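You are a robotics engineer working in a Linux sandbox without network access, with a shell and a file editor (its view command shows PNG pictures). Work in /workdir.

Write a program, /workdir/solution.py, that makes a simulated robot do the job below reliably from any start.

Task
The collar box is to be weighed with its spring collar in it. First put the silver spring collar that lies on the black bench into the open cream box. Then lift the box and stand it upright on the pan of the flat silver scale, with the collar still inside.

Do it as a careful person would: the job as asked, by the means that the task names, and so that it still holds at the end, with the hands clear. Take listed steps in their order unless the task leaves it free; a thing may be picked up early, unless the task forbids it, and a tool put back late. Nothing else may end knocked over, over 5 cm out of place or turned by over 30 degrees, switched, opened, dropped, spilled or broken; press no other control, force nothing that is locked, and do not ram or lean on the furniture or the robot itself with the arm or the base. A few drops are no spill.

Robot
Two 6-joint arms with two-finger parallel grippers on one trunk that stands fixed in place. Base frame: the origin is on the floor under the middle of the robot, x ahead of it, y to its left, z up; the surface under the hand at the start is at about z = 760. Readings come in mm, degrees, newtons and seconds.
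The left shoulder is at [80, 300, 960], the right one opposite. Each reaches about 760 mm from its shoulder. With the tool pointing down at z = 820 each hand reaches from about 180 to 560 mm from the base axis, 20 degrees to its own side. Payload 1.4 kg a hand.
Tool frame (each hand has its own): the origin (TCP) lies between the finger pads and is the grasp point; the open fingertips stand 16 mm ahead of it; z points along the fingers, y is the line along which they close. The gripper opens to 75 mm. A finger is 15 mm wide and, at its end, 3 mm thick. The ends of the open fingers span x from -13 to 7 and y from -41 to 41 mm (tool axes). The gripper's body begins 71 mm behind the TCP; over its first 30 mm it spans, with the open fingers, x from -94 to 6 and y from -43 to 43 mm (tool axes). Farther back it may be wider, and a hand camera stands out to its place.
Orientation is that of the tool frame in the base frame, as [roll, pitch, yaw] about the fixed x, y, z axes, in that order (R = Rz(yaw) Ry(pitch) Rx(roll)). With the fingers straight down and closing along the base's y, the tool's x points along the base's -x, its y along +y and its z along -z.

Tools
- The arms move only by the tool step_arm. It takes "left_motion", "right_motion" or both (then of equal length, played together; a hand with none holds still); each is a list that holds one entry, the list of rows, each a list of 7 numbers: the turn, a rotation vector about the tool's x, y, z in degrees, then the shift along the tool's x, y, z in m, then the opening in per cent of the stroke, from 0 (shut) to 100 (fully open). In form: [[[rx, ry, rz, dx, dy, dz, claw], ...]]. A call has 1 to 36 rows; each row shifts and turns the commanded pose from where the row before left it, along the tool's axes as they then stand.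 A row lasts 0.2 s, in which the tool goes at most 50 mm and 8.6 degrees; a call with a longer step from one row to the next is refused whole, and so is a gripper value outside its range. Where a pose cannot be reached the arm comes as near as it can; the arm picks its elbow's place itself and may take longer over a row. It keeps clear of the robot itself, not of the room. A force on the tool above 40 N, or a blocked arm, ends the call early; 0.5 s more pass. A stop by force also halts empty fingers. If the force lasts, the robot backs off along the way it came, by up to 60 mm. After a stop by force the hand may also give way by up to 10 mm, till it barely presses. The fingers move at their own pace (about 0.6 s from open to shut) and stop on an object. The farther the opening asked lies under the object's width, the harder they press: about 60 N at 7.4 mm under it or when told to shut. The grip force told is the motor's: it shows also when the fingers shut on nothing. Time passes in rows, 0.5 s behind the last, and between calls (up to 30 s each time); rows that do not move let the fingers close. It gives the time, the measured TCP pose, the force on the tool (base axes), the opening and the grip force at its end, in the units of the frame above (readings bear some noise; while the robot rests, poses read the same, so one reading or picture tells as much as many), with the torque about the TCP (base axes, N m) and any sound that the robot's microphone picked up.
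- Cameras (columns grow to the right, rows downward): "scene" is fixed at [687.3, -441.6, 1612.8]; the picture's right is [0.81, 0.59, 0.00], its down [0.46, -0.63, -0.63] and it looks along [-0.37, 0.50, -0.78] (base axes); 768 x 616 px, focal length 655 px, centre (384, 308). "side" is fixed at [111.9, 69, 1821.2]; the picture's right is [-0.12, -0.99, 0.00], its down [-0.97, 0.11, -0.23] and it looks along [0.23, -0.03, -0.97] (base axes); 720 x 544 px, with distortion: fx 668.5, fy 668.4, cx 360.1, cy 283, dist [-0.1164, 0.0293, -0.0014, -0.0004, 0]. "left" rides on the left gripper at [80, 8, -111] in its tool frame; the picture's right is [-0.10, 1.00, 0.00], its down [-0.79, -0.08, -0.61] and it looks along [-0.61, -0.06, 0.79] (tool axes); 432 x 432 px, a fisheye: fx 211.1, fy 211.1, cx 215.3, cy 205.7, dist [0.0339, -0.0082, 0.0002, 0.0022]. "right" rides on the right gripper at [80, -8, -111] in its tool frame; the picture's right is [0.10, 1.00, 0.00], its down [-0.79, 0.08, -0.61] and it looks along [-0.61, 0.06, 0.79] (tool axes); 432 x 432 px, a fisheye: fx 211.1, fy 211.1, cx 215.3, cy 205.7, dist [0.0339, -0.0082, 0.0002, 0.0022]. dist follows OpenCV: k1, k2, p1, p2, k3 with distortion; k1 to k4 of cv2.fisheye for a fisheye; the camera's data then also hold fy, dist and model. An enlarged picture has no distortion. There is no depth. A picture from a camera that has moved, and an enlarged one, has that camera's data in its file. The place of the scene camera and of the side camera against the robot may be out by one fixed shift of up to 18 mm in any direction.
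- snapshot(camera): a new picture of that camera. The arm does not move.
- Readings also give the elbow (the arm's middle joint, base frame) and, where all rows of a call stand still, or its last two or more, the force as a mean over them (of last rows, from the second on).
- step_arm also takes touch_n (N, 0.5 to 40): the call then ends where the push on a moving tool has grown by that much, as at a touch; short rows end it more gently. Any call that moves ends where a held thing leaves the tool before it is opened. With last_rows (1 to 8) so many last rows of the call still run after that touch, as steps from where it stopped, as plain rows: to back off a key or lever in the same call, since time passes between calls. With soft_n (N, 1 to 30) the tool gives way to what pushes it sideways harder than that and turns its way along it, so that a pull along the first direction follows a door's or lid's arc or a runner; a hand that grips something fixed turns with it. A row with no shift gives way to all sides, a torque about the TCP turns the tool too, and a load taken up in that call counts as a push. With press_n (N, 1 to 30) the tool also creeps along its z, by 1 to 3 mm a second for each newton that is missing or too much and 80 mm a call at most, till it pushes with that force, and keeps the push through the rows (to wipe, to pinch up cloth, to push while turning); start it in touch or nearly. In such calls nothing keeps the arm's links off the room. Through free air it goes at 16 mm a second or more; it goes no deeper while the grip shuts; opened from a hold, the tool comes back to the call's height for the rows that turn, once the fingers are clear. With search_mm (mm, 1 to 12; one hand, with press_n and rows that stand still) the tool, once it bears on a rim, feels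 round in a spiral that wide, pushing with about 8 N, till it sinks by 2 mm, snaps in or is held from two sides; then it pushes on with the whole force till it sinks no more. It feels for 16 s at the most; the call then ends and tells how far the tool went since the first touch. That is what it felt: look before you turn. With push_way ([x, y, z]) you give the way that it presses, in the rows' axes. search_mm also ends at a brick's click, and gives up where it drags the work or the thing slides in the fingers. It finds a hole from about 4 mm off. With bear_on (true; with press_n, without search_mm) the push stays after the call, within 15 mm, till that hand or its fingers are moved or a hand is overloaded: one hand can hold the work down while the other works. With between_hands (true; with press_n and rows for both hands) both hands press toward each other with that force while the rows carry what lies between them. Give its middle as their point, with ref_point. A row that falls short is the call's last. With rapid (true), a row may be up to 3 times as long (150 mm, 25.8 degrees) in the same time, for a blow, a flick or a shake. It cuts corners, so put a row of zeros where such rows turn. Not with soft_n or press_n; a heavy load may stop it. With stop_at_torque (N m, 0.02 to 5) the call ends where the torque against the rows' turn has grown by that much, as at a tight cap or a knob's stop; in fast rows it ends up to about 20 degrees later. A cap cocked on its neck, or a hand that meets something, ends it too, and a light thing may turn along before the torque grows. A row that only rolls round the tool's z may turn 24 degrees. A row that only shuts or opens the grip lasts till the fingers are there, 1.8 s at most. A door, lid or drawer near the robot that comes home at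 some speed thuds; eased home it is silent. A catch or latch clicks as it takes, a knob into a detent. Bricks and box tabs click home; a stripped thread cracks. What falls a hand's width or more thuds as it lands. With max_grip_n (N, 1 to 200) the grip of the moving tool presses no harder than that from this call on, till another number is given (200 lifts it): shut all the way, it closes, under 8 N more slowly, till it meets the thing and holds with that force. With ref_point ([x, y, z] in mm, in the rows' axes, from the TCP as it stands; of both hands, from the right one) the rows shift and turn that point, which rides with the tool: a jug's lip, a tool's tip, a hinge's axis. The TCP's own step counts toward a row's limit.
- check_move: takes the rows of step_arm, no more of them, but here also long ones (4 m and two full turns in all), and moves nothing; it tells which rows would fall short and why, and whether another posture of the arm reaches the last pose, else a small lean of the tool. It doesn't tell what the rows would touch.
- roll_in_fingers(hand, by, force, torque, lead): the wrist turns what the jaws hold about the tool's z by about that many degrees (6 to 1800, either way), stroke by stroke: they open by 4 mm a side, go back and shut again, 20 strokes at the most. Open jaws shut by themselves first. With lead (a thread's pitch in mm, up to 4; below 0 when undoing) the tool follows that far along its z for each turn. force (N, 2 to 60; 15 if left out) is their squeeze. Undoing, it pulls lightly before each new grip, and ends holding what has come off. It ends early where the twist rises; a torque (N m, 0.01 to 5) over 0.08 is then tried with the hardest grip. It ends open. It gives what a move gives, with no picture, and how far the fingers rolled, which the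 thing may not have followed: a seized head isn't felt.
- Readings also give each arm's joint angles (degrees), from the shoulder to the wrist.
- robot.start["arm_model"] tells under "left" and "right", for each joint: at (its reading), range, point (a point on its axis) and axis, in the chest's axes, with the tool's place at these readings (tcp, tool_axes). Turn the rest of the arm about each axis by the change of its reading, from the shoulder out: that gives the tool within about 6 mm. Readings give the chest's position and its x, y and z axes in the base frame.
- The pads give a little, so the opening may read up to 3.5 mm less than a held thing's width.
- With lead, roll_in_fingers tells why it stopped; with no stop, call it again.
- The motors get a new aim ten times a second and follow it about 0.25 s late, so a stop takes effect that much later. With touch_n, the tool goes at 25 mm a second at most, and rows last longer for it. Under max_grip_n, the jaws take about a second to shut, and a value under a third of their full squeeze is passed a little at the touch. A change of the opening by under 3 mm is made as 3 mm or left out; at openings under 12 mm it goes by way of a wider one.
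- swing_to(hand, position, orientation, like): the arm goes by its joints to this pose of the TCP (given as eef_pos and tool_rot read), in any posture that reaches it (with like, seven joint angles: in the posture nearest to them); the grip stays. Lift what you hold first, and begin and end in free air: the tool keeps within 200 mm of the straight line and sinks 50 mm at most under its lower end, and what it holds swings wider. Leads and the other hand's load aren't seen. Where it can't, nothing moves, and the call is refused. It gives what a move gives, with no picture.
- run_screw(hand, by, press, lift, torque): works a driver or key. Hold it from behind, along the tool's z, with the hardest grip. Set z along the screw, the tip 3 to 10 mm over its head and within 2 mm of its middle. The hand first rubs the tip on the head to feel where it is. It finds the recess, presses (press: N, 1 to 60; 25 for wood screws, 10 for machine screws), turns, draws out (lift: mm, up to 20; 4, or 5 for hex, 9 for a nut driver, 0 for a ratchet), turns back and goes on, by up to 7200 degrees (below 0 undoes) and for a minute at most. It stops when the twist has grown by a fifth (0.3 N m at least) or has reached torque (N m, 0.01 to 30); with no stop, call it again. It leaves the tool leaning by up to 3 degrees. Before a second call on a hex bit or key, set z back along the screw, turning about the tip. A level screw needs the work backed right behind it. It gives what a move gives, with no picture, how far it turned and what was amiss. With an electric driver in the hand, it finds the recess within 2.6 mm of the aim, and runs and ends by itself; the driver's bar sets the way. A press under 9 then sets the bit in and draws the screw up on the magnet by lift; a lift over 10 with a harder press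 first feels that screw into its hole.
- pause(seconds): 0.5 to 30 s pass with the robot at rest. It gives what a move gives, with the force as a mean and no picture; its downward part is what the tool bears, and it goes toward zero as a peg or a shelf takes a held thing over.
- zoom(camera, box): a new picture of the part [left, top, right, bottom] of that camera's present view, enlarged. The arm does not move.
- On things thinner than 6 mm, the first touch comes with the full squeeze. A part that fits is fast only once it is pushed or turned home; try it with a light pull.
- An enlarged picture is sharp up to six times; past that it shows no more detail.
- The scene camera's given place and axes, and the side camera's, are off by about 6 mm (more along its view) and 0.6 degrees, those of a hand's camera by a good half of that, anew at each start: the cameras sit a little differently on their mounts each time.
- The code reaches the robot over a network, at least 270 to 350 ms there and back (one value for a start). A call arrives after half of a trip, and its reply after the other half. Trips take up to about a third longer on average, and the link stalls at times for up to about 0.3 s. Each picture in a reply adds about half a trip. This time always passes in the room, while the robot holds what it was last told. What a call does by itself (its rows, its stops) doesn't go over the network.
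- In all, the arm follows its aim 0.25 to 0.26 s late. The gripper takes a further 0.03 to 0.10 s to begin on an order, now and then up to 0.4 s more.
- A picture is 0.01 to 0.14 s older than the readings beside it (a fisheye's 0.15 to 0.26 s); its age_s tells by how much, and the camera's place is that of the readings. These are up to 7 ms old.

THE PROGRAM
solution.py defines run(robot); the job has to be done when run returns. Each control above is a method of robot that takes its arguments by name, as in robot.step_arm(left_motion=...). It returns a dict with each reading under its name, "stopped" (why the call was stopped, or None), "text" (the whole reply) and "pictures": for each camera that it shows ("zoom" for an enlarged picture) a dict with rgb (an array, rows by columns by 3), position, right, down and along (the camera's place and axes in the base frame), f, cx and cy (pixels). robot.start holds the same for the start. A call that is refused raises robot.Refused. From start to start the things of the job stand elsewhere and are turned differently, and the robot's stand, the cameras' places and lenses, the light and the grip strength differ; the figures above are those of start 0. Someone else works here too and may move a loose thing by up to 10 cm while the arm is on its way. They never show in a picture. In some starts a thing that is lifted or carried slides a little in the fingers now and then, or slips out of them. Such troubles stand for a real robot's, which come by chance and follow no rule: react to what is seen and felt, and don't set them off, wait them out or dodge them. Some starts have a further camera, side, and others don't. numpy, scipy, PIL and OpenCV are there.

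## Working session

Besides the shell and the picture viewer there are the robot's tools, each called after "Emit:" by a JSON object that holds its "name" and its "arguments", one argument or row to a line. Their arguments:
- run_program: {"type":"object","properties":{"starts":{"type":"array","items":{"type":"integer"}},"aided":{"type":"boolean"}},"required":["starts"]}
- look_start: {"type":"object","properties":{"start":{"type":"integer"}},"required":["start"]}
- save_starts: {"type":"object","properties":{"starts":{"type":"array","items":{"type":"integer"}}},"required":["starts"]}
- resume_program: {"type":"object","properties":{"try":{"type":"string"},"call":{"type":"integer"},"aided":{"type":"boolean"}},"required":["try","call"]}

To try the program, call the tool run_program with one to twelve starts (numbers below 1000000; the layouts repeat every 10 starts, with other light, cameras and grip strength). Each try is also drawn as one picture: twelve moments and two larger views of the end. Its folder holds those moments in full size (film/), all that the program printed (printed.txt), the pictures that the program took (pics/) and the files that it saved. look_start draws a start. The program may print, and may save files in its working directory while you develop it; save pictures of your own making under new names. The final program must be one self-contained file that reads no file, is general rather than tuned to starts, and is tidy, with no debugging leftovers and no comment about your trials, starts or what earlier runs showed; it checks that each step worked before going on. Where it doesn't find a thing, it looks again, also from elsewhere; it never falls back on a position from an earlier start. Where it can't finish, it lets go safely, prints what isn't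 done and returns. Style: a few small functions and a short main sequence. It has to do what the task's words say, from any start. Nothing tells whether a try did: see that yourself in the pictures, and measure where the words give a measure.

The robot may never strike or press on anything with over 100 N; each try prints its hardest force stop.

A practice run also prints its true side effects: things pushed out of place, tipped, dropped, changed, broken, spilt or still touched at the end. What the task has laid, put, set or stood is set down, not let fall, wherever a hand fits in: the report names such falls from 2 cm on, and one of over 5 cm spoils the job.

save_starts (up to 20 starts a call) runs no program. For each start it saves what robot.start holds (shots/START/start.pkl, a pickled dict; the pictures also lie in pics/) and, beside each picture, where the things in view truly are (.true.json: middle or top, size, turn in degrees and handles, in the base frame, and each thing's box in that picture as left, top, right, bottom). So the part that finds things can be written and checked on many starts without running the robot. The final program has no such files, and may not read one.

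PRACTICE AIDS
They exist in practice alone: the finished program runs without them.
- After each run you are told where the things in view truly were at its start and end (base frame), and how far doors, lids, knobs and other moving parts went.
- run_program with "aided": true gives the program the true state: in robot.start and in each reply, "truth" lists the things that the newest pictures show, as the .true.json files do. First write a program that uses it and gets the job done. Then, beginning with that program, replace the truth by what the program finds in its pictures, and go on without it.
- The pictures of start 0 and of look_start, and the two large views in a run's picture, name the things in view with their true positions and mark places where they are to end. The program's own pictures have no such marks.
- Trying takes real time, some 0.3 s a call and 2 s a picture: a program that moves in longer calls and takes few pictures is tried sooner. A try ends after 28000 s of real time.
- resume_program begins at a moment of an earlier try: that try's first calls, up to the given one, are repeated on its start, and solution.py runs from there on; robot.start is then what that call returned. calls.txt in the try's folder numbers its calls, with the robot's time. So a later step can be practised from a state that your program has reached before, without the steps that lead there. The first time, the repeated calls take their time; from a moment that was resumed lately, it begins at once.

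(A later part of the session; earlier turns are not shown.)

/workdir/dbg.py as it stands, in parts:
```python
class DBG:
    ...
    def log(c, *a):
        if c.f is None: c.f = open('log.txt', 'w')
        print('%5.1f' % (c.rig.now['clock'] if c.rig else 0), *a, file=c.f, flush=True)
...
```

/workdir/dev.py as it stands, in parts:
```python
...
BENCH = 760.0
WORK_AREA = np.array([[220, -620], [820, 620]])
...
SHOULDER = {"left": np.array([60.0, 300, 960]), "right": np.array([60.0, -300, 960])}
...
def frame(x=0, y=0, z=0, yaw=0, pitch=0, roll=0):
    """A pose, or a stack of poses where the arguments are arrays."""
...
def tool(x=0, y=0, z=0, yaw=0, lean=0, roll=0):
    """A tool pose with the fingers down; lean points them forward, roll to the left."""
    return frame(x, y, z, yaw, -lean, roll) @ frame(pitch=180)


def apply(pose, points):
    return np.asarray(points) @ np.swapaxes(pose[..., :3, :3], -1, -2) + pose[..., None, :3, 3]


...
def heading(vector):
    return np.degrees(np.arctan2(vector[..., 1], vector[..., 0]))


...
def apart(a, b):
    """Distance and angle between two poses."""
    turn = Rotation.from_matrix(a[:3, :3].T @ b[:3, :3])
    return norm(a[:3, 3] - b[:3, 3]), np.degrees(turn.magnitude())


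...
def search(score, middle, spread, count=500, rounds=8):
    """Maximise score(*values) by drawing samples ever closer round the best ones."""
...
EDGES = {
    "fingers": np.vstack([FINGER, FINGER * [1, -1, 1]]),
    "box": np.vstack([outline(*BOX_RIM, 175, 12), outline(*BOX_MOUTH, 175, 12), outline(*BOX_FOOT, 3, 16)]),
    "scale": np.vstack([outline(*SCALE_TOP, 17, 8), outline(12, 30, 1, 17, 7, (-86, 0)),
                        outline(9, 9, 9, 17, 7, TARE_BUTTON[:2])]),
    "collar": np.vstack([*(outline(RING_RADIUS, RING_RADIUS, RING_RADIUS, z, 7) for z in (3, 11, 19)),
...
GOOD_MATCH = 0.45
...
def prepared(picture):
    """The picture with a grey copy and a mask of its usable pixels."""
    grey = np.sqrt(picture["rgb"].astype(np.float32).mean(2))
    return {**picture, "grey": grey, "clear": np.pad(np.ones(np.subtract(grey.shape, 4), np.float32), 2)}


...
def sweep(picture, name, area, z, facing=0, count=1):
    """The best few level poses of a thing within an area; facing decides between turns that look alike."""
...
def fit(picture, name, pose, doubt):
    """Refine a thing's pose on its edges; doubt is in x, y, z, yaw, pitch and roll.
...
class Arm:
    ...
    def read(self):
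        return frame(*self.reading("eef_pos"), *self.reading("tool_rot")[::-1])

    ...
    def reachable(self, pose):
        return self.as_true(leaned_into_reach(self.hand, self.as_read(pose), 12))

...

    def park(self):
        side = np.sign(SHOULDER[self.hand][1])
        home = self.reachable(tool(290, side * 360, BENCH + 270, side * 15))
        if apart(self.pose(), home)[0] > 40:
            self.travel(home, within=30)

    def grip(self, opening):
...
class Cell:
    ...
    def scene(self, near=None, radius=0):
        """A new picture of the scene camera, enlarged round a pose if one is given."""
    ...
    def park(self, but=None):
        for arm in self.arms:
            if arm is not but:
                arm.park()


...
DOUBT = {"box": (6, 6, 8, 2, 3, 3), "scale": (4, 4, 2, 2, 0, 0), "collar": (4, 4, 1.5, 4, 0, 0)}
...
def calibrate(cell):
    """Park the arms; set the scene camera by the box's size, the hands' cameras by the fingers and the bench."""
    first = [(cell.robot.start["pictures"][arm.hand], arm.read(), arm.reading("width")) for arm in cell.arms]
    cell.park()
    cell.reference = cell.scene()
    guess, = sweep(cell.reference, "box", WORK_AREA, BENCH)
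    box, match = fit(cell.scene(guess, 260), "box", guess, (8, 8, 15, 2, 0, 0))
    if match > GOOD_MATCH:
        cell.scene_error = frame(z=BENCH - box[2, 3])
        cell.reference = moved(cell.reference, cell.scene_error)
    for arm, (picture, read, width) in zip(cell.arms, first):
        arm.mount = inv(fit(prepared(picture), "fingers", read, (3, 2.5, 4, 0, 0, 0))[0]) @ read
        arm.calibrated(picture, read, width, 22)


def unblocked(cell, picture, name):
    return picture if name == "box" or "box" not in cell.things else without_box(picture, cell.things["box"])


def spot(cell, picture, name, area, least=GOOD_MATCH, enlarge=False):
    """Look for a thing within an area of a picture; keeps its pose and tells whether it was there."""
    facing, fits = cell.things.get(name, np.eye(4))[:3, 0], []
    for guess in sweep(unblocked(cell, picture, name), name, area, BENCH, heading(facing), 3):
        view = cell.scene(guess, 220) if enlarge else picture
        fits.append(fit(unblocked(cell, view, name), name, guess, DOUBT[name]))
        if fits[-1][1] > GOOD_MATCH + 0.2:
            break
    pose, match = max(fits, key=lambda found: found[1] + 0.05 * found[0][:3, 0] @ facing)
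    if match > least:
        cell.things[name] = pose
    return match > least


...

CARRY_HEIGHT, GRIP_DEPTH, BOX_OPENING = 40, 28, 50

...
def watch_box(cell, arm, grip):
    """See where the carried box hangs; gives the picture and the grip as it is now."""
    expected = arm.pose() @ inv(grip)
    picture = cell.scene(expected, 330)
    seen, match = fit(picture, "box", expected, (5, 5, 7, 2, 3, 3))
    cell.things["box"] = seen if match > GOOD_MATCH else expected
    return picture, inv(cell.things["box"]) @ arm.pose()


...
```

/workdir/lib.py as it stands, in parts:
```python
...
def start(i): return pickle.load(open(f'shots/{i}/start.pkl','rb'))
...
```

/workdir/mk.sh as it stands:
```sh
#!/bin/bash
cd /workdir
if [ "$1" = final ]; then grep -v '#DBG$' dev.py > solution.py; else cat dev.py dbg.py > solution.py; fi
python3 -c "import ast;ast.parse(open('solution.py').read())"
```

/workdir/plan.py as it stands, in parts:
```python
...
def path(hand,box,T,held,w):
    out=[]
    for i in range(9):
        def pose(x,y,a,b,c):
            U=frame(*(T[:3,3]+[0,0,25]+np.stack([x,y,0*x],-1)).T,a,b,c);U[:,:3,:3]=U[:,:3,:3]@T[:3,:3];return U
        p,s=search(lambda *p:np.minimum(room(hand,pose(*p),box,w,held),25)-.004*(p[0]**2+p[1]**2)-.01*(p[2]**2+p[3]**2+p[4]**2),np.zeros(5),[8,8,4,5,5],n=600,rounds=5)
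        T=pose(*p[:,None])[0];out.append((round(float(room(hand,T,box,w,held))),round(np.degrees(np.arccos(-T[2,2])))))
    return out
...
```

View /workdir/v/a.png

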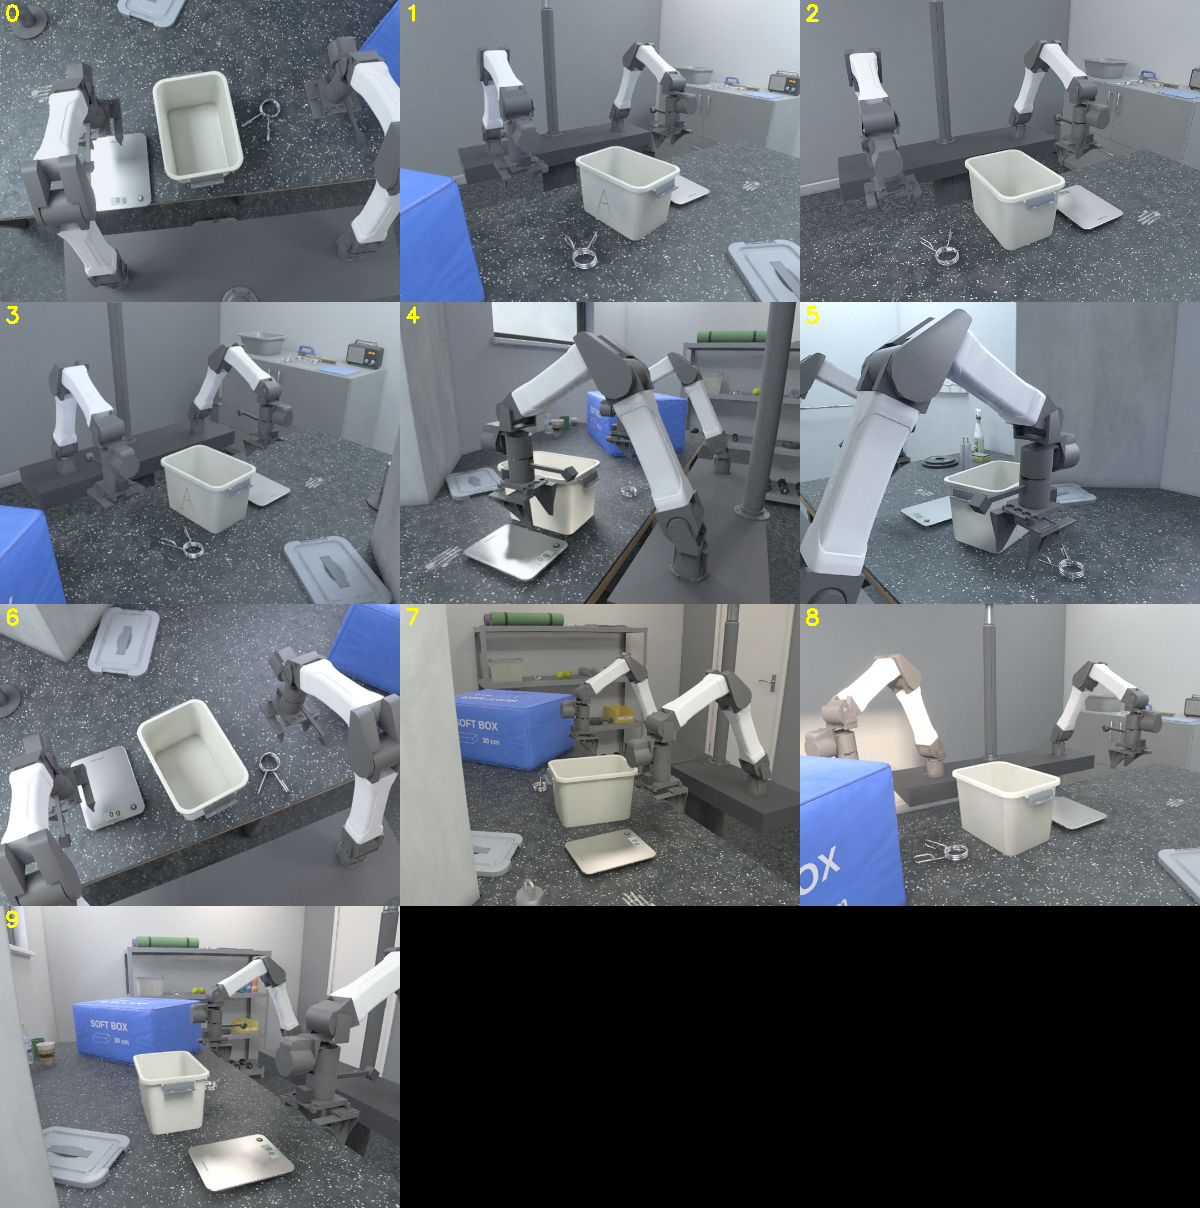

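```bash
cd /workdir; cat > t/d2.py <<'E'
import sys,os; sys.path.insert(0,'/workdir')
os.environ['OMP_NUM_THREADS']='1'
import dev,re,glob,pickle
exec(open('dbg.py').read(),dev.__dict__)
from dev import *
dev.DBG.fit=classmethod(lambda *a:0); cv2.setNumThreads(1)
def lev(b): return frame(*apply(b,[(0,0,130)])[0,:2],BENCH,heading(b[:3,0]))
def job(f):
    d=os.path.dirname(f); R=None; out=[]
    for l in open(f):
        if ' grip [' in l or 'FAULT' in l: break
        m=re.search(r'fit (\d+) box \[([^\]]*)\] -> \[([^\]]*)\] ([\d.]+) (\w+) vis ([\d.]+)',l)
        if not m or m.group(1)=='1' or float(m.group(4))<.45: continue
        name,(p,),a,b,sp=pickle.load(open(d+'/fit%02d.pkl'%int(m.group(1)),'rb'))
        if m.group(5)=='zoom':
            if R is None: R=lev(b)
            continue
        if sp[0]!=5 or R is None or apart(a,R)[0]>25: continue
        p={**prepared(p),'clear':p['clear'].astype(np.float32)}
        row=[]
        for pr,db in ((a,sp),(lev(a),(5,5,4,1.5,1,1)),(lev(a),(5,5,1.2,1.5,.3,.3)),(lev(a),(5,5,0,1.5,0,0))):
            T,mt=fit(p,'box',pr,db); rim=EDGES['box'][:60,0]; e=apply(T,rim)-apply(R,rim)
            row+=[mt,norm(e[:,:2],axis=1).max(),abs(e[:,2]).max()]
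        out.append((d[5:],m.group(1),row))
    return out
import multiprocessing as mp
with mp.Pool(2) as pool: O=sum(pool.map(job,[f for f in sorted(glob.glob('runs/01[0-9]_*/log.txt'))]),[])
A=np.array([o[2] for o in O]); np.set_printoptions(precision=2,suppress=True,linewidth=160)
print(len(A)); 
for q in (5,50,90,100): print(q,np.percentile(A,q,axis=0))
for o in sorted(O,key=lambda o:-max(o[2][1:3]+o[2][10:11]))[:10]: print(o[0],o[1],np.array(o[2]))
E
python3 t/d2.py; python3 -c "
import json;print(json.load(open('runs/016_start288/pics/000_scene.json'))['position'])"
```

```text
42
5 [0.5  1.72 2.23 0.49 1.86 1.97 0.47 1.66 0.78 0.45 3.1  0.  ]
50 [0.64 5.89 4.94 0.64 6.31 4.57 0.64 5.77 2.36 0.58 8.93 0.  ]
90 [ 0.73 13.14  8.43  0.73 12.84  7.08  0.73 15.36  4.46  0.69 20.93  0.  ]
100 [ 0.75 16.3  12.67  0.75 15.82 10.07  0.74 20.54  7.2   0.72 37.17  0.  ]
011_start114 15 [ 0.53 13.35 10.48  0.53 12.82 10.07  0.47 20.54  5.19  0.43 37.17  0.  ]
012_start124 14 [ 0.52 15.08  7.77  0.51 13.88  6.81  0.52 16.24  4.53  0.47 31.22  0.  ]
010_start104 13 [ 0.5   7.28  7.94  0.5   7.23  8.03  0.5  12.23  6.5   0.42 28.25  0.  ]
013_start124 14 [ 0.52 15.04  6.37  0.52 15.37  5.75  0.52 16.72  3.41  0.48 24.44  0.  ]
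010_start108 11 [ 0.63 12.81  6.9   0.63 12.85  6.86  0.61 15.56  4.3   0.57 21.36  0.  ]
012_start117 19 [ 0.73 16.3   4.12  0.73 15.82  3.33  0.71 16.85  2.25  0.65 17.05  0.  ]
012_start117 12 [ 0.55 13.18  2.09  0.55 13.52  1.96  0.55 13.64  1.73  0.56 16.68  0.  ]
012_start122 15 [ 0.59  4.68  8.75  0.59  4.55  8.29  0.53 13.61  2.53  0.53 14.04  0.  ]
012_start101 15 [ 0.47  6.13  9.3   0.47  7.6   6.88  0.45 11.99  1.61  0.45 14.03  0.  ]
011_start113 15 [ 0.58  9.13  6.39  0.58  8.93  5.85  0.58  8.28  3.03  0.51 13.34  0.  ]
[94.3, -839.5, 2060.1]
```

```bash
cd /workdir; python3 - <<'E'
s=open('dev.py').read()
def rep(a,b):
    global s
    assert s.count(a)==1,a
    s=s.replace(a,b)
rep('''    def park(self):
        side = np.sign(SHOULDER[self.hand][1])
        home = self.reachable(tool(290, side * 360, BENCH + 270, side * 15))
''','''    def park(self):
        """Draw the arm back; swing it aside if the scene camera looks over its shoulder."""
        shoulder, camera = SHOULDER[self.hand], self.cell.robot.start["pictures"]["scene"]["position"]
        swing = 75 if camera[0] < 550 and camera[1] * shoulder[1] > 0 else 15
        home = self.reachable(frame(*shoulder[:2], BENCH, np.sign(shoulder[1]) * swing) @ tool(240, 0, 270))
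''')
rep('''    guess, = sweep(cell.reference, "box", WORK_AREA, BENCH)
    box, match = fit(cell.scene(guess, 260), "box", guess, (8, 8, 15, 2, 0, 0))
''','''    box, match = best_fit(cell, cell.reference, "box", WORK_AREA, (8, 8, 15, 2, 0, 0), enlarge=True)
''')
rep('''def spot(cell, picture, name, area, least=GOOD_MATCH, enlarge=False):
    """Look for a thing within an area of a picture; keeps its pose and tells whether it was there."""
    facing, fits = cell.things.get(name, np.eye(4))[:3, 0], []
    for guess in sweep(unblocked(cell, picture, name), name, area, BENCH, heading(facing), 3):
        view = cell.scene(guess, 220) if enlarge else picture
        fits.append(fit(unblocked(cell, view, name), name, guess, DOUBT[name]))
        if fits[-1][1] > GOOD_MATCH + 0.2:
            break
    pose, match = max(fits, key=lambda found: found[1] + 0.05 * found[0][:3, 0] @ facing)
''','''def best_fit(cell, picture, name, area, doubt, enlarge):
    """The pose and match of the likeliest place for a thing within an area of a picture."""
    facing, fits = cell.things.get(name, np.eye(4))[:3, 0], []
    for guess in sweep(unblocked(cell, picture, name), name, area, BENCH, heading(facing), 3):
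        view = cell.scene(guess, 240) if enlarge else picture
        fits.append(fit(unblocked(cell, view, name), name, guess, doubt))
        if fits[-1][1] > GOOD_MATCH + 0.2:
            break
    return max(fits, key=lambda found: found[1] + 0.05 * found[0][:3, 0] @ facing)


def spot(cell, picture, name, area, least=GOOD_MATCH, enlarge=False):
    """Look for a thing within an area of a picture; keeps its pose and tells whether it was there."""
    pose, match = best_fit(cell, picture, name, area, DOUBT[name], enlarge)
''')
rep('CARRY_HEIGHT, GRIP_DEPTH, BOX_OPENING = 40, 28, 50','CARRY_HEIGHT, GRIP_DEPTH, BOX_OPENING = 58, 28, 50')
rep('''    seen, match = fit(picture, "box", expected, (5, 5, 7, 2, 3, 3))
''','''    seen, match = fit(picture, "box", expected, (5, 5, 7, 2, 3, 3))
    if match < GOOD_MATCH:
        seen, match = fit(picture, "box", expected, (12, 12, 15, 5, 8, 8))
''')
open('dev.py','w').write(s)
E
cat > t/d3.py <<'E'
import sys,os; sys.path.insert(0,'/workdir')
import dev,pickle
exec(open('dbg.py').read(),dev.__dict__)
from dev import *
dev.DBG.fit=classmethod(lambda *a:0)
for n in (35,41,47,72,81):
    name,(p,),a,b,sp=pickle.load(open('runs/016_start288/fit%02d.pkl'%n,'rb')); p={**prepared(p),'clear':p['clear'].astype(np.float32)}
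    for db in (sp,(12,12,15,5,8,8),(8,8,10,4,8,8)):
        T,m=fit(p,'box',a,db); print(n,DBG.p(T),round(m,2),end='   ')
    print()
E
python3 t/d3.py; python3 ts.py 0 11 -a; python3 -c "
import ts
for k in (20,35):
    import lib; s=lib.start(k); ts.start=lambda i,s=s:s; print(ts.job(k%10))"
```

```text
35 [425 -263 794 | 7.0 -0.4 -2.6] 0.54   35 [425 -263 794 | 6.9 -0.4 -2.5] 0.54   35 [425 -263 794 | 6.9 -0.4 -2.6] 0.54   
41 [432 -193 805 | -4.6 0.8 2.3] 0.3   41 [431 -245 788 | -4.6 0.6 -15.6] 0.45   41 [431 -245 789 | -4.5 0.7 -15.6] 0.45   
47 [475 -150 779 | -14.2 0.3 -8.4] 0.5   47 [475 -149 777 | -14.0 0.5 -8.5] 0.5   47 [475 -150 778 | -14.1 0.4 -8.5] 0.5   
72 [471 -106 798 | -22.6 2.8 -8.7] 0.39   72 [463 -142 798 | -24.4 0.4 -18.3] 0.58   72 [463 -142 797 | -24.5 0.4 -18.3] 0.58   
81 [449 -142 799 | -31.9 0.1 -21.2] 0.57   81 [449 -143 800 | -31.8 0.1 -21.2] 0.57   81 [449 -143 800 | -31.9 0.1 -21.2] 0.57   
0 ok cr bl rows 245 c(484 -179 142) b(412 56 -176) s(346 290 0) | 
1 ok cr bl rows 274 c(681 -241 157) b(568 -27 10) s(530 228 0) | 
2 ok cr bl rows 257 c(535 -215 180) b(476 19 180) s(530 255 0) | 
3 ok cr bl rows 248 c(595 -162 -178) b(457 16 4) s(467 240 0) | 
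4 ok cr bl rows 281 c(369 -177 -94) b(520 93 0) s(480 303 0) | 
5 ok br cr bl rows 408 c(575 -305 73) b(612 -34 12) s(561 190 0) | 
6 ok cr bl rows 248 c(374 -248 162) b(425 -21 -173) s(480 223 0) | 
7 ok cr bl rows 280 c(646 -260 -133) b(539 33 -8) s(597 290 0) | 
8 ok cr br rows 250 c(469 -416 -127) b(422 -238 -173) s(430 -2 0) | 
9 ok br cr bl rows 359 c(464 -294 -123) b(661 -121 89) s(559 190 0) | 
10 ok cr bl rows 251 c(493 -185 158) b(432 2 176) s(349 296 -1) | 
11 done
('0 ok cr bl rows 278 c(484 -179 142) b(412 56 -176) s(346 290 0) | ', False)
('5 ok br cr bl rows 406 c(575 -305 73) b(612 -34 12) s(561 190 0) | ', False)
```

```bash
cd /workdir; cp dev.py t/dev_v9.py; ./mk.sh dev; cat sm.py | head -40
```

```text
#!/usr/bin/env python3
# summary of runs: sm.py 007
import sys,re,glob
for d in sorted(glob.glob(f'runs/{sys.argv[1]}_start*'),key=lambda d:int(d.split('start')[1])):
    try: L=[l.rstrip() for l in open(d+'/log.txt')]
    except Exception as e: print(d,e); continue
    out=[];last={};held=None;lastw={}
    for l in L:
        t=l.split()[0]
        m=re.match(r'\s*\S+   (left|right) \d+ \[(.*?)\] F \[(.*?)\] w (\S+) (\S+)(.*)',l)
        if m:
            h,w,g,rest=m[1],float(m[4]),float(m[5]),m[6].strip()
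            F=[float(x) for x in m[3].split()]
            if g>20 and held is None: held=h; out.append(f'{t}:G{h[0]}{w:.0f}')
            elif held==h and (g<20 or abs(w-lastw[h])>2.5):
                out.append(f'{t}:w{w:.0f}/{g:.0f}')
                if g<20: held=None; last={k:v for k,v in last.items() if k=='scale'}
            lastw[h]=w
            if rest: out.append(f'{t}:!{rest[:70]}')
            if sum(f*f for f in F)**.5>20: out.append(f'{t}:F{sum(f*f for f in F)**.5:.0f}')
        elif 'TRUTH' in l:
            k=l.split()[2]; p=eval(l[l.index('['):l.index(']')+1]); yaw=float(l.split(']')[1].split()[0])
            if k in last and (held is None or k=='scale') and max(abs(a-b) for a,b in zip(p,last[k][0]))>2.5:
                out.append(f'{t}:MOVED {k} {[round(a-b) for a,b in zip(p,last[k][0])]} {yaw-last[k][1]:.0f}')
            if held is None or k=='scale': last[k]=(p,yaw)
        elif re.search('on scale|wires|drop plan|NOTE',l): out.append(t+':'+re.sub(r'\s+',' ',' '.join(l.split()[1:]).split(' [')[0] if 'drop' in l else ' '.join(l.split()[1:])))
    print(d.split('/')[1],L[-1].split()[0],'|',' '.join(out)[:900])
```

Emit:
{"name": "run_program", "arguments": {
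  "starts": [288,10,20,35,118,117,101,309],
  "aided": true
}}

```text
start 288: the program ran to its end; ended at 182 s after 89 calls; force stops 0; side effects: none; picture: runs/017_start288/film.png
truly, at the start (base frame, mm): spring collar middle [450.0, -442.0, 771.0], turned -127.0 degrees; A-marked box top [422.0, -238.0, 763.0], turned -173.0 degrees; A-marked box middle [422.0, -238.0, 848.0], turned -173.0 degrees; kitchen scale pan top [448.0, -2.0, 778.0], turned -90.0 degrees; kitchen scale middle [430.0, -2.0, 769.0], turned -90.0 degrees; collar grip middle [451.0, -418.0, 775.0], turned to -0.0 degrees (shut 0.0, open 40.0); grey latch tongue middle [273.0, -256.0, 904.0], turned to 0.0 degrees (shut 0.0, open 20.0); A-marked box rear latch middle [282.0, -254.0, 911.0], turned to 165.0 degrees (shut 0.0, open 165.0); kitchen scale tare button middle [344.0, -57.0, 779.0], slid to -0.0 (shut 0.0, open 2.0)
truly, at the end (base frame, mm): spring collar middle [495.0, 6.0, 792.0], turned 156.0 degrees; A-marked box top [454.0, 5.0, 781.0], turned 143.0 degrees; A-marked box middle [454.0, 5.0, 866.0], turned 143.0 degrees; kitchen scale pan top [448.0, -2.0, 778.0], turned -90.0 degrees; grey latch tongue middle [334.0, 96.0, 922.0], turned to 0.0 degrees (shut 0.0, open 20.0); A-marked box rear latch middle [342.0, 91.0, 929.0], turned to 165.0 degrees (shut 0.0, open 165.0)
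truly, parts that move: collar grip turns from 0 (shut) to 40 (open) degrees: -0 at the start, -0 to 2.9 on the way, -0 at the end; grey latch tongue turns from 0 (shut) to 20 (open) degrees: 0 at the start, 0 to 0 on the way, 0 at the end; A-marked box rear latch turns from 0 (shut) to 165 (open) degrees: 165 at the start, 165 to 165 on the way, 165 at the end; kitchen scale tare button slides from 0 (shut) to 2 (open) mm: -0 at the start, -0 to -0 on the way, -0 at the end; grey latch tongue turns from 0 (shut) to 20 (open) degrees: 0 at the start, 0 to 0 on the way, 0 at the end; A-marked box front latch turns from 0 (shut) to 165 (open) degrees: 165 at the start, 165 to 165 on the way, 165 at the end; grey latch tongue turns from 0 (shut) to 20 (open) degrees: 0 at the start, 0 to 0 on the way, 0 at the end; grey latch tongue turns from 0 (shut) to 20 (open) degrees: 0 at the start, 0 to 0 on the way, 0 at the end

start 10: the program ran to its end; ended at 159 s after 85 calls; force stops 0; side effects: none; picture: runs/017_start10/film.png
truly, at the start (base frame, mm): spring collar middle [459.0, -160.0, 771.0], turned 142.0 degrees; A-marked box middle [412.0, 56.0, 848.0], turned -176.0 degrees; kitchen scale pan top [364.0, 290.0, 778.0], turned -90.0 degrees; kitchen scale middle [346.0, 290.0, 769.0], turned -90.0 degrees; kitchen scale tare button middle [260.0, 235.0, 779.0], slid to -0.0 (shut 0.0, open 2.0); collar grip middle [482.0, -161.0, 775.0], turned to -0.0 degrees (shut 0.0, open 40.0); A-marked box front latch middle [552.0, 65.0, 911.0], turned to 165.0 degrees (shut 0.0, open 165.0); A-marked box rear latch middle [272.0, 47.0, 911.0], turned to 165.0 degrees (shut 0.0, open 165.0); grey latch tongue middle [562.0, 66.0, 904.0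], turned to 0.0 degrees (shut 0.0, open 20.0); grey latch tongue middle [262.0, 46.0, 904.0], turned to 0.0 degrees (shut 0.0, open 20.0)
truly, at the end (base frame, mm): spring collar middle [389.0, 276.0, 792.0], turned 142.0 degrees; A-marked box top [368.0, 296.0, 781.0], turned 144.0 degrees; A-marked box middle [368.0, 296.0, 866.0], turned 144.0 degrees; kitchen scale pan top [364.0, 290.0, 778.0], turned -90.0 degrees; A-marked box rear latch middle [254.0, 378.0, 929.0], turned to 165.0 degrees (shut 0.0, open 165.0); grey latch tongue middle [246.0, 384.0, 922.0], turned to 0.0 degrees (shut 0.0, open 20.0); A-marked box front latch middle [482.0, 213.0, 929.0], turned to 165.0 degrees (shut 0.0, open 165.0); kitchen scale middle [346.0, 290.0, 769.0], turned -90.0 degrees; grey latch tongue middle [490.0, 208.0, 922.0], turned to 0.0 degrees (shut 0.0, open 20.0); collar grip middle [413.0, 275.0, 796.0], turned to -0.0 degrees (shut 0.0, open 40.0); kitchen scale tare button middle [260.0, 235.0, 779.0], slid to -0.0 (shut 0.0, open 2.0)
truly, parts that move: kitchen scale tare button slides from 0 (shut) to 2 (open) mm: -0 at the start, -0 to -0 on the way, -0 at the end; collar grip turns from 0 (shut) to 40 (open) degrees: -0 at the start, -0 to 2.6 on the way, -0 at the end; A-marked box front latch turns from 0 (shut) to 165 (open) degrees: 165 at the start, 165 to 165 on the way, 165 at the end; A-marked box rear latch turns from 0 (shut) to 165 (open) degrees: 165 at the start, 165 to 165 on the way, 165 at the end; grey latch tongue turns from 0 (shut) to 20 (open) degrees: 0 at the start, 0 to 0 on the way, 0 at the end; grey latch tongue turns from 0 (shut) to 20 (open) degrees: 0 at the start, 0 to 0 on the way, 0 at the end; grey latch tongue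 turns from 0 (shut) to 20 (open) degrees: 0 at the start, 0 to 0 on the way, 0 at the end; grey latch tongue turns from 0 (shut) to 20 (open) degrees: 0 at the start, 0 to 0 on the way, 0 at the end

start 20: the program ran to its end; ended at 332 s after 185 calls; force stops 0; side effects: none; picture: runs/017_start20/film.png
truly, at the start (base frame, mm): spring collar middle [459.0, -160.0, 771.0], turned 142.0 degrees; A-marked box top [412.0, 56.0, 763.0], turned -176.0 degrees; A-marked box middle [412.0, 56.0, 848.0], turned -176.0 degrees; kitchen scale pan top [364.0, 290.0, 778.0], turned -90.0 degrees; kitchen scale middle [346.0, 290.0, 769.0], turned -90.0 degrees; kitchen scale tare button middle [260.0, 235.0, 779.0], slid to -0.0 (shut 0.0, open 2.0); collar grip middle [482.0, -161.0, 775.0], turned to -0.0 degrees (shut 0.0, open 40.0); A-marked box front latch middle [552.0, 65.0, 911.0], turned to 165.0 degrees (shut 0.0, open 165.0); A-marked box rear latch middle [272.0, 47.0, 911.0], turned to 165.0 degrees (shut 0.0, open 165.0); grey latch tongue middle [562.0, 66.0, 904.0], turned to 0.0 degrees (shut 0.0, open 20.0); grey latch tongue middle [262.0, 46.0, 904.0], turned to 0.0 degrees (shut 0.0, open 20.0)
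truly, at the end (base frame, mm): spring collar middle [349.0, 258.0, 792.0], turned 119.0 degrees; A-marked box top [366.0, 293.0, 781.0], turned 144.0 degrees; A-marked box middle [366.0, 293.0, 866.0], turned 144.0 degrees; kitchen scale pan top [364.0, 290.0, 778.0], turned -90.0 degrees; grey latch tongue middle [245.0, 383.0, 922.0], turned to 0.0 degrees (shut 0.0, open 20.0); A-marked box rear latch middle [253.0, 377.0, 929.0], turned to 165.0 degrees (shut 0.0, open 165.0); kitchen scale tare button middle [260.0, 235.0, 779.0], slid to -0.0 (shut 0.0, open 2.0); kitchen scale middle [346.0, 290.0, 769.0], turned -90.0 degrees; collar grip middle [371.0, 248.0, 796.0], turned to -0.0 degrees (shut 0.0, open 40.0)
truly, parts that move: kitchen scale tare button slides from 0 (shut) to 2 (open) mm: -0 at the start, -0 to -0 on the way, -0 at the end; collar grip turns from 0 (shut) to 40 (open) degrees: -0 at the start, -0 to 4.3 on the way, -0 at the end; A-marked box front latch turns from 0 (shut) to 165 (open) degrees: 165 at the start, 165 to 165 on the way, 165 at the end; A-marked box rear latch turns from 0 (shut) to 165 (open) degrees: 165 at the start, 165 to 165 on the way, 165 at the end; grey latch tongue turns from 0 (shut) to 20 (open) degrees: 0 at the start, 0 to 0 on the way, 0 at the end; grey latch tongue turns from 0 (shut) to 20 (open) degrees: 0 at the start, 0 to 0 on the way, 0 at the end; grey latch tongue turns from 0 (shut) to 20 (open) degrees: 0 at the start, 0 to 0 on the way, 0 at the end; grey latch tongue turns from 0 (shut) to 20 (open) degrees: 0 at the start, 0 to 0 on the way, 0 at the end

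start 35: the program ran to its end; ended at 200 s after 104 calls; force stops 0; side effects: none; picture: runs/017_start35/film.png
truly, at the start (base frame, mm): spring collar middle [585.0, -275.0, 771.0], turned 73.0 degrees; A-marked box top [612.0, -34.0, 763.0], turned 12.0 degrees; A-marked box middle [612.0, -34.0, 848.0], turned 12.0 degrees; kitchen scale pan top [579.0, 190.0, 778.0], turned -90.0 degrees; kitchen scale tare button middle [475.0, 135.0, 779.0], slid to -0.0 (shut 0.0, open 2.0); collar grip middle [592.0, -298.0, 775.0], turned to -0.0 degrees (shut 0.0, open 40.0); kitchen scale middle [561.0, 190.0, 769.0], turned -90.0 degrees; grey latch tongue middle [465.0, -65.0, 904.0], turned to 0.0 degrees (shut 0.0, open 20.0); A-marked box front latch middle [474.0, -63.0, 911.0], turned to 165.0 degrees (shut 0.0, open 165.0)
truly, at the end (base frame, mm): spring collar middle [588.0, 200.0, 792.0], turned 147.0 degrees; A-marked box top [583.0, 203.0, 781.0], turned -30.0 degrees; A-marked box middle [583.0, 203.0, 866.0], turned -30.0 degrees; kitchen scale pan top [579.0, 190.0, 778.0], turned -90.0 degrees; grey latch tongue middle [453.0, 279.0, 922.0], turned to 0.0 degrees (shut 0.0, open 20.0); A-marked box front latch middle [462.0, 274.0, 929.0], turned to 165.0 degrees (shut 0.0, open 165.0); kitchen scale tare button middle [475.0, 135.0, 779.0], slid to -0.0 (shut 0.0, open 2.0); kitchen scale middle [561.0, 190.0, 769.0], turned -90.0 degrees; collar grip middle [612.0, 201.0, 796.0], turned to -0.0 degrees (shut 0.0, open 40.0)
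truly, parts that move: kitchen scale tare button slides from 0 (shut) to 2 (open) mm: -0 at the start, -0 to -0 on the way, -0 at the end; collar grip turns from 0 (shut) to 40 (open) degrees: -0 at the start, -0 to 2.6 on the way, -0 at the end; grey latch tongue turns from 0 (shut) to 20 (open) degrees: 0 at the start, 0 to 0 on the way, 0 at the end; A-marked box front latch turns from 0 (shut) to 165 (open) degrees: 165 at the start, 165 to 165 on the way, 165 at the end; grey strap end turns from 0 (shut) to 33 (open) degrees: -0 at the start, -0 to -0 on the way, -0 at the end; A-marked box lid handle slides from 0 (shut) to 22 (open) mm: -0 at the start, -0 to -0 on the way, -0 at the end; grey strap end turns from 0 (shut) to 33 (open) degrees: -0 at the start, -0 to -0 on the way, -0 at the end; grey strap end turns from 0 (shut) to 33 (open) degrees: -0 at the start, -0 to -0 on the way, -0 at the end

start 118: the program ran to its end; ended at 148 s after 78 calls; force stops 0; side effects: none; picture: runs/017_start118/film.png
truly, at the start (base frame, mm): spring collar middle [450.0, -442.0, 771.0], turned -127.0 degrees; A-marked box top [422.0, -238.0, 763.0], turned -173.0 degrees; A-marked box middle [422.0, -238.0, 848.0], turned -173.0 degrees; kitchen scale pan top [448.0, -2.0, 778.0], turned -90.0 degrees; kitchen scale middle [430.0, -2.0, 769.0], turned -90.0 degrees; collar grip middle [451.0, -418.0, 775.0], turned to -0.0 degrees (shut 0.0, open 40.0); grey latch tongue middle [273.0, -256.0, 904.0], turned to 0.0 degrees (shut 0.0, open 20.0); A-marked box rear latch middle [282.0, -254.0, 911.0], turned to 165.0 degrees (shut 0.0, open 165.0); kitchen scale tare button middle [344.0, -57.0, 779.0], slid to -0.0 (shut 0.0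, open 2.0)
truly, at the end (base frame, mm): spring collar middle [466.0, -16.0, 792.0], turned 138.0 degrees; A-marked box top [451.0, 4.0, 781.0], turned 143.0 degrees; A-marked box middle [451.0, 4.0, 866.0], turned 143.0 degrees; kitchen scale pan top [448.0, -2.0, 778.0], turned -90.0 degrees; grey latch tongue middle [331.0, 94.0, 922.0], turned to 0.0 degrees (shut 0.0, open 20.0)
truly, parts that move: collar grip turns from 0 (shut) to 40 (open) degrees: -0 at the start, -0 to 3.1 on the way, -0 at the end; grey latch tongue turns from 0 (shut) to 20 (open) degrees: 0 at the start, 0 to 0 on the way, 0 at the end; A-marked box rear latch turns from 0 (shut) to 165 (open) degrees: 165 at the start, 165 to 165 on the way, 165 at the end; kitchen scale tare button slides from 0 (shut) to 2 (open) mm: -0 at the start, -0 to -0 on the way, -0 at the end; grey latch tongue turns from 0 (shut) to 20 (open) degrees: 0 at the start, 0 to 0 on the way, 0 at the end; A-marked box front latch turns from 0 (shut) to 165 (open) degrees: 165 at the start, 165 to 165 on the way, 165 at the end; grey latch tongue turns from 0 (shut) to 20 (open) degrees: 0 at the start, 0 to 0 on the way, 0 at the end; grey latch tongue turns from 0 (shut) to 20 (open) degrees: 0 at the start, 0 to 0 on the way, 0 at the end

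start 117: the program ran to its end; ended at 154 s after 85 calls; force stops 0; side effects: none; picture: runs/017_start117/film.png
truly, at the start (base frame, mm): spring collar middle [625.0, -284.0, 771.0], turned -133.0 degrees; A-marked box top [539.0, 33.0, 763.0], turned -8.0 degrees; A-marked box middle [539.0, 33.0, 848.0], turned -8.0 degrees; kitchen scale pan top [615.0, 290.0, 778.0], turned -90.0 degrees; kitchen scale tare button middle [511.0, 235.0, 779.0], slid to -0.0 (shut 0.0, open 2.0); kitchen scale middle [597.0, 290.0, 769.0], turned -90.0 degrees; grey latch tongue middle [390.0, 53.0, 904.0], turned to 0.0 degrees (shut 0.0, open 20.0); A-marked box front latch middle [400.0, 52.0, 911.0], turned to 165.0 degrees (shut 0.0, open 165.0); collar grip middle [628.0, -260.0, 775.0], turned to -0.0 degrees (shut 0.0, open 40.0); A-marked box rear latch middle [678.0, 14.0, 911.0], turned to 165.0 degrees (shut 0.0, open 165.0); grey latch tongue middle [688.0, 13.0, 904.0], turned to 0.0 degrees (shut 0.0, open 20.0)
truly, at the end (base frame, mm): spring collar middle [651.0, 268.0, 792.0], turned 165.0 degrees; A-marked box top [618.0, 296.0, 781.0], turned -36.0 degrees; A-marked box middle [618.0, 296.0, 866.0], turned -36.0 degrees; kitchen scale pan top [615.0, 290.0, 778.0], turned -90.0 degrees; kitchen scale tare button middle [511.0, 235.0, 779.0], slid to -0.0 (shut 0.0, open 2.0); kitchen scale middle [597.0, 290.0, 769.0], turned -90.0 degrees
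truly, parts that move: kitchen scale tare button slides from 0 (shut) to 2 (open) mm: -0 at the start, -0 to -0 on the way, -0 at the end; grey latch tongue turns from 0 (shut) to 20 (open) degrees: 0 at the start, 0 to 0 on the way, 0 at the end; A-marked box front latch turns from 0 (shut) to 165 (open) degrees: 165 at the start, 165 to 165 on the way, 165 at the end; collar grip turns from 0 (shut) to 40 (open) degrees: -0 at the start, -0 to 3 on the way, -0 at the end; A-marked box rear latch turns from 0 (shut) to 165 (open) degrees: 165 at the start, 165 to 165 on the way, 165 at the end; grey latch tongue turns from 0 (shut) to 20 (open) degrees: 0 at the start, 0 to 0 on the way, 0 at the end; grey latch tongue turns from 0 (shut) to 20 (open) degrees: 0 at the start, 0 to 0 on the way, 0 at the end; grey strap end turns from 0 (shut) to 33 (open) degrees: -0 at the start, -0 to -0 on the way, -0 at the end

start 101: the program ran to its end; ended at 143 s after 80 calls; force stops 0; side effects: none; picture: runs/017_start101/film.png
truly, at the start (base frame, mm): spring collar middle [652.0, -229.0, 771.0], turned 157.0 degrees; A-marked box middle [568.0, -27.0, 848.0], turned 11.0 degrees; kitchen scale pan top [548.0, 228.0, 778.0], turned -90.0 degrees; kitchen scale tare button middle [444.0, 173.0, 779.0], slid to -0.0 (shut 0.0, open 2.0); kitchen scale middle [530.0, 228.0, 769.0], turned -90.0 degrees; grey latch tongue middle [420.0, -55.0, 904.0], turned to 0.0 degrees (shut 0.0, open 20.0); A-marked box front latch middle [430.0, -53.0, 911.0], turned to 165.0 degrees (shut 0.0, open 165.0); collar grip middle [676.0, -223.0, 775.0], turned to -0.0 degrees (shut 0.0, open 40.0); A-marked box rear latch middle [706.0, -1.0, 911.0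], turned to 165.0 degrees (shut 0.0, open 165.0); grey latch tongue middle [716.0, 1.0, 904.0], turned to 0.0 degrees (shut 0.0, open 20.0)
truly, at the end (base frame, mm): spring collar middle [574.0, 214.0, 792.0], turned 151.0 degrees; A-marked box top [547.0, 236.0, 781.0], turned -31.0 degrees; A-marked box middle [547.0, 236.0, 866.0], turned -31.0 degrees; kitchen scale pan top [548.0, 228.0, 778.0], turned -90.0 degrees; kitchen scale tare button middle [444.0, 173.0, 779.0], slid to -0.0 (shut 0.0, open 2.0); kitchen scale middle [530.0, 228.0, 769.0], turned -90.0 degrees; collar grip middle [598.0, 217.0, 796.0], turned to -0.0 degrees (shut 0.0, open 40.0); A-marked box rear latch middle [668.0, 163.0, 929.0], turned to 165.0 degrees (shut 0.0, open 165.0); grey latch tongue middle [676.0, 158.0, 922.0], turned to 0.0 degrees (shut 0.0, open 20.0)
truly, parts that move: kitchen scale tare button slides from 0 (shut) to 2 (open) mm: -0 at the start, -0 to -0 on the way, -0 at the end; grey latch tongue turns from 0 (shut) to 20 (open) degrees: 0 at the start, 0 to 0 on the way, 0 at the end; A-marked box front latch turns from 0 (shut) to 165 (open) degrees: 165 at the start, 165 to 165 on the way, 165 at the end; collar grip turns from 0 (shut) to 40 (open) degrees: -0 at the start, -0 to 2.9 on the way, -0 at the end; A-marked box rear latch turns from 0 (shut) to 165 (open) degrees: 165 at the start, 165 to 165 on the way, 165 at the end; grey latch tongue turns from 0 (shut) to 20 (open) degrees: 0 at the start, 0 to 0 on the way, 0 at the end; grey latch tongue turns from 0 (shut) to 20 (open) degrees: 0 at the start, 0 to 0 on the way, 0 at the end; grey strap end turns from 0 (shut) to 33 (open) degrees: -0 at the start, -0 to -0 on the way, -0 at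 the end

start 309: the program ran to its end; ended at 198 s after 108 calls; force stops 0; side effects: none; picture: runs/017_start309/film.png
truly, at the start (base frame, mm): spring collar middle [447.0, -321.0, 771.0], turned -123.0 degrees; A-marked box top [661.0, -121.0, 763.0], turned 89.0 degrees; A-marked box middle [661.0, -121.0, 848.0], turned 89.0 degrees; kitchen scale pan top [577.0, 190.0, 778.0], turned -90.0 degrees; collar grip middle [446.0, -297.0, 775.0], turned to -0.0 degrees (shut 0.0, open 40.0); kitchen scale tare button middle [473.0, 135.0, 779.0], slid to -0.0 (shut 0.0, open 2.0); kitchen scale middle [559.0, 190.0, 769.0], turned -90.0 degrees; grey latch tongue middle [659.0, -271.0, 904.0], turned to 0.0 degrees (shut 0.0, open 20.0); A-marked box front latch middle [660.0, -262.0, 911.0], turned to 165.0 degrees (shut 0.0, open 165.0); grey latch tongue middle [663.0, 29.0, 904.0], turned to 0.0 degrees (shut 0.0, open 20.0); A-marked box rear latch middle [662.0, 20.0, 911.0], turned to 165.0 degrees (shut 0.0, open 165.0)
truly, at the end (base frame, mm): spring collar middle [590.0, 217.0, 792.0], turned -85.0 degrees; A-marked box top [580.0, 189.0, 781.0], turned 92.0 degrees; A-marked box middle [580.0, 189.0, 866.0], turned 92.0 degrees; kitchen scale pan top [577.0, 190.0, 778.0], turned -90.0 degrees; A-marked box rear latch middle [576.0, 330.0, 929.0], turned to 165.0 degrees (shut 0.0, open 165.0); grey latch tongue middle [576.0, 340.0, 922.0], turned to 0.0 degrees (shut 0.0, open 20.0); collar grip middle [574.0, 235.0, 796.0], turned to -0.0 degrees (shut 0.0, open 40.0); kitchen scale tare button middle [473.0, 135.0, 779.0], slid to -0.0 (shut 0.0, open 2.0); kitchen scale middle [559.0, 190.0, 769.0], turned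 -90.0 degrees
truly, parts that move: collar grip turns from 0 (shut) to 40 (open) degrees: -0 at the start, -0 to 3.2 on the way, -0 at the end; kitchen scale tare button slides from 0 (shut) to 2 (open) mm: -0 at the start, -0 to -0 on the way, -0 at the end; grey latch tongue turns from 0 (shut) to 20 (open) degrees: 0 at the start, 0 to 0 on the way, 0 at the end; A-marked box front latch turns from 0 (shut) to 165 (open) degrees: 165 at the start, 165 to 165 on the way, 165 at the end; grey latch tongue turns from 0 (shut) to 20 (open) degrees: 0 at the start, 0 to 0 on the way, 0 at the end; A-marked box rear latch turns from 0 (shut) to 165 (open) degrees: 165 at the start, 165 to 165 on the way, 165 at the end; grey latch tongue turns from 0 (shut) to 20 (open) degrees: 0 at the start, 0 to 0 on the way, 0 at the end; grey strap end turns from 0 (shut) to 33 (open) degrees: -0 at the start, -0 to -0 on the way, -0 at the end
```

```bash
cd /workdir; ./sm.py 017 | cut -c1-1000; echo; for k in 288 10 20 35 118 117 101 309; do echo -n "$k: "; grep -m1 " fit 1 \| fit 2 " runs/017_start$k/log.txt | cut -c1-130; done
```

```text
017_start10 156.6 | 54.1:Gr60 56.2:NOTE held [-6 1 -1 | -2.5 3.2 1.3] 0.66 56.2:drop plan 17.0 63.0:NOTE held [-1 -1 2 | 0.8 5.7 2.7] 0.62 81.1:w70/0 90.3:NOTE in box 0.73 98.4:on scale? [67 -232 -3 | 3.5 -0.5 0.4] button 108 115.6:Gl8 150.6:w50/0 156.6:on scale? [22 4 18 | -36.2 -0.2 0.4] button 24
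017_start20 329.2 | 137.3:Gr8 151.9:w50/0 191.1:Gr60 193.1:NOTE held [-1 1 -2 | -1.6 3.0 1.1] 0.71 193.1:drop plan 15.1 200.8:NOTE held [1 0 0 | -1.0 -1.3 -0.3] 0.69 217.4:w70/0 226.9:NOTE in box 0.67 233.1:on scale? [109 -259 2 | 10.1 -0.2 0.3] button 158 254.0:Gl10 274.6:w12/60 274.6:NOTE early True [5 91 155 | 6.5 20.1 -20.1] 14 280.8:w50/0 288.9:on scale? [73 -36 15 | -30.5 -0.8 -0.1] button 22 304.5:Gl9 321.0:w50/0 329.2:on scale? [20 3 17 | -36.4 0.8 0.1] button 22
017_start35 197.7 | 37.4:Gr10 56.5:w49/0 93.2:Gr60 95.3:NOTE held [-7 -1 -8 | -0.1 4.9 -0.2] 0.69 95.3:drop plan 14.4 106.5:NOTE held [-1 -0 -1 | 0.5 -2.3 1.3] 0.67 123.1:w70/0 132.1:NOTE in box 0.76 140.1:on scale? [-57 -216 4 | 9.9 0.2 0.3] button 76 154.9:Gl9 190.9:w50/0 197.7:on scale? [20 10 23 | -30.0 0.3 -0.0] button 22
017_start101 140.4 | 34.0:Gr60 36.0:NOTE held [-2 -0 -3 | 0.6 -0.2 4.0] 0.70 36.0:drop plan 18.1 44.4:NOTE held [-1 -1 2 | 0.2 5.4 -0.1] 0.60 59.2:w70/0 68.3:NOTE in box 0.73 75.4:on scale? [42 -257 8 | 10.6 -0.5 -0.8] button 134 94.4:Gl9 133.7:w51/0 140.4:on scale? [21 5 23 | -31.0 -0.9 -0.4] button 19
017_start117 151.7 | 36.1:Gr60 38.2:NOTE held [-9 3 -3 | -2.2 -0.1 0.6] 0.70 38.2:drop plan 15.4 47.0:NOTE held [-4 -1 -1 | -0.9 1.1 1.7] 0.67 65.3:w70/0 74.2:NOTE in box 0.71 80.5:on scale? [-55 -257 2 | -7.9 -1.0 0.4] button 109 100.9:Gl9 145.2:w50/0 151.7:on scale? [23 4 22 | -36.6 -0.6 0.5] button 25
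017_start118 146.1 | 38.4:Gr60 40.4:NOTE held [-5 1 -3 | -1.2 0.2 0.5] 0.68 40.4:drop plan 17.3 48.3:NOTE held [3 -1 2 | 1.4 1.3 2.7] 0.67 63.1:w70/0 71.7:NOTE in box 0.75 78.9:on scale? [-8 -237 2 | 6.8 0.2 0.1] button 103 97.8:Gr8 136.1:w50/0 146.1:on scale? [22 4 21 | -36.8 -0.0 0.0] button 24
017_start288 179.7 | 40.2:Gr60 42.3:NOTE held [-5 0 -2 | 0.2 1.1 -0.5] 0.63 42.3:drop plan 17.5 49.1:NOTE held [-1 0 -0 | -0.1 5.8 1.8] 0.57 61.9:w70/0 70.5:NOTE in box 0.73 77.5:on scale? [-7 -237 4 | 6.9 0.1 0.1] button 103 94.6:Gr9 98.2:w12/57 103.7:NOTE early True [7 -86 158 | -5.9 18.0 19.3] 13 112.3:w50/0 119.5:on scale? [3 -177 5 | -5.7 0.4 0.1] button 25 137.0:Gr10 170.4:w50/0 179.7:on scale? [23 4 23 | -37.1 0.1 -0.2] button 25
017_start309 195.3 | 35.4:Gr9 61.8:w50/0 94.1:Gr61 96.2:NOTE held [-3 -0 0 | 0.9 2.9 -0.2] 0.67 96.2:drop plan 17.3 104.4:NOTE held [5 1 0 | -1.3 -0.4 1.8] 0.67 121.7:w71/0 131.0:NOTE in box 0.73 136.7:on scale? [-83 -221 -0 | -169.4 0.6 0.6] button 76 152.7:Gl8 187.5:w50/0 195.3:on scale? [21 1 18 | -88.4 -0.1 0.7] button 21

288:   8.5 fit 1 box [428 -244 760 | 6.0 0.0 0.0] -> [423 -246 766 | 6.7 0.0 0.0] 0.89 zoom vis 1.00
10:   8.4 fit 1 box [420 60 760 | 3.0 0.0 0.0] -> [405 41 776 | 3.8 0.0 0.0] 0.74 zoom vis 0.76
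20:   8.2 fit 1 box [428 60 760 | 3.0 0.0 0.0] -> [424 66 766 | 3.6 0.0 0.0] 0.75 zoom vis 0.91
35:   8.4 fit 1 box [616 -28 760 | 12.0 0.0 0.0] -> [617 -24 755 | 11.8 0.0 0.0] 0.86 zoom vis 1.00
118:   8.7 fit 1 box [428 -244 760 | 6.0 0.0 0.0] -> [429 -244 764 | 6.6 0.0 0.0] 0.83 zoom vis 1.00
117:   6.2 fit 1 box [556 16 760 | -6.0 0.0 0.0] -> [560 18 764 | -7.3 0.0 0.0] 0.69 zoom vis 1.00
101:   6.2 fit 1 box [568 -44 760 | 9.0 0.0 0.0] -> [558 -34 745 | 10.5 0.0 0.0] 0.77 zoom vis 1.00
309:   6.0 fit 1 box [660 -144 760 | -90.0 0.0 0.0] -> [660 -136 769 | -91.0 0.0 0.0] 0.82 zoom vis 1.00
```

```bash
cd /workdir; python3 - <<'E'
import re,glob
# lowest true point of the box while it is carried sideways
for f in sorted(glob.glob('runs/017_*/log.txt')):
    lows=[];prev=None
    for l in open(f):
        if 'TRUTH box' in l: prev=l
        if re.match(r'\s*\S+ grip ',l) and prev: lows.append('%s/%s'%(int(float(prev.split()[-1]))-760,int(float(prev.split()[-2]))))
    print(f[9:-8],' '.join(lows))
E
```

```text
start10 51/3 64/2 62/1 55/1 56/0 49/1
start101 49/3 48/2 57/0 49/1 49/2 53/1
start117 53/0 54/3 42/4 41/2 59/1 54/1
start118 49/4 55/1 52/2 43/3 55/1 42/4
start20 41/4 62/1 38/4 59/1 56/1 58/1 12/9 44/4 51/2
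start288 -3/16 45/2 28/4 47/6 49/1 52/1 45/1
start309 60/2 61/1 60/1 58/1 44/4 61/1 66/1 53/1 63/1
start35 36/4 54/2 57/1 52/2 57/3 58/1 55/1 54/1
```

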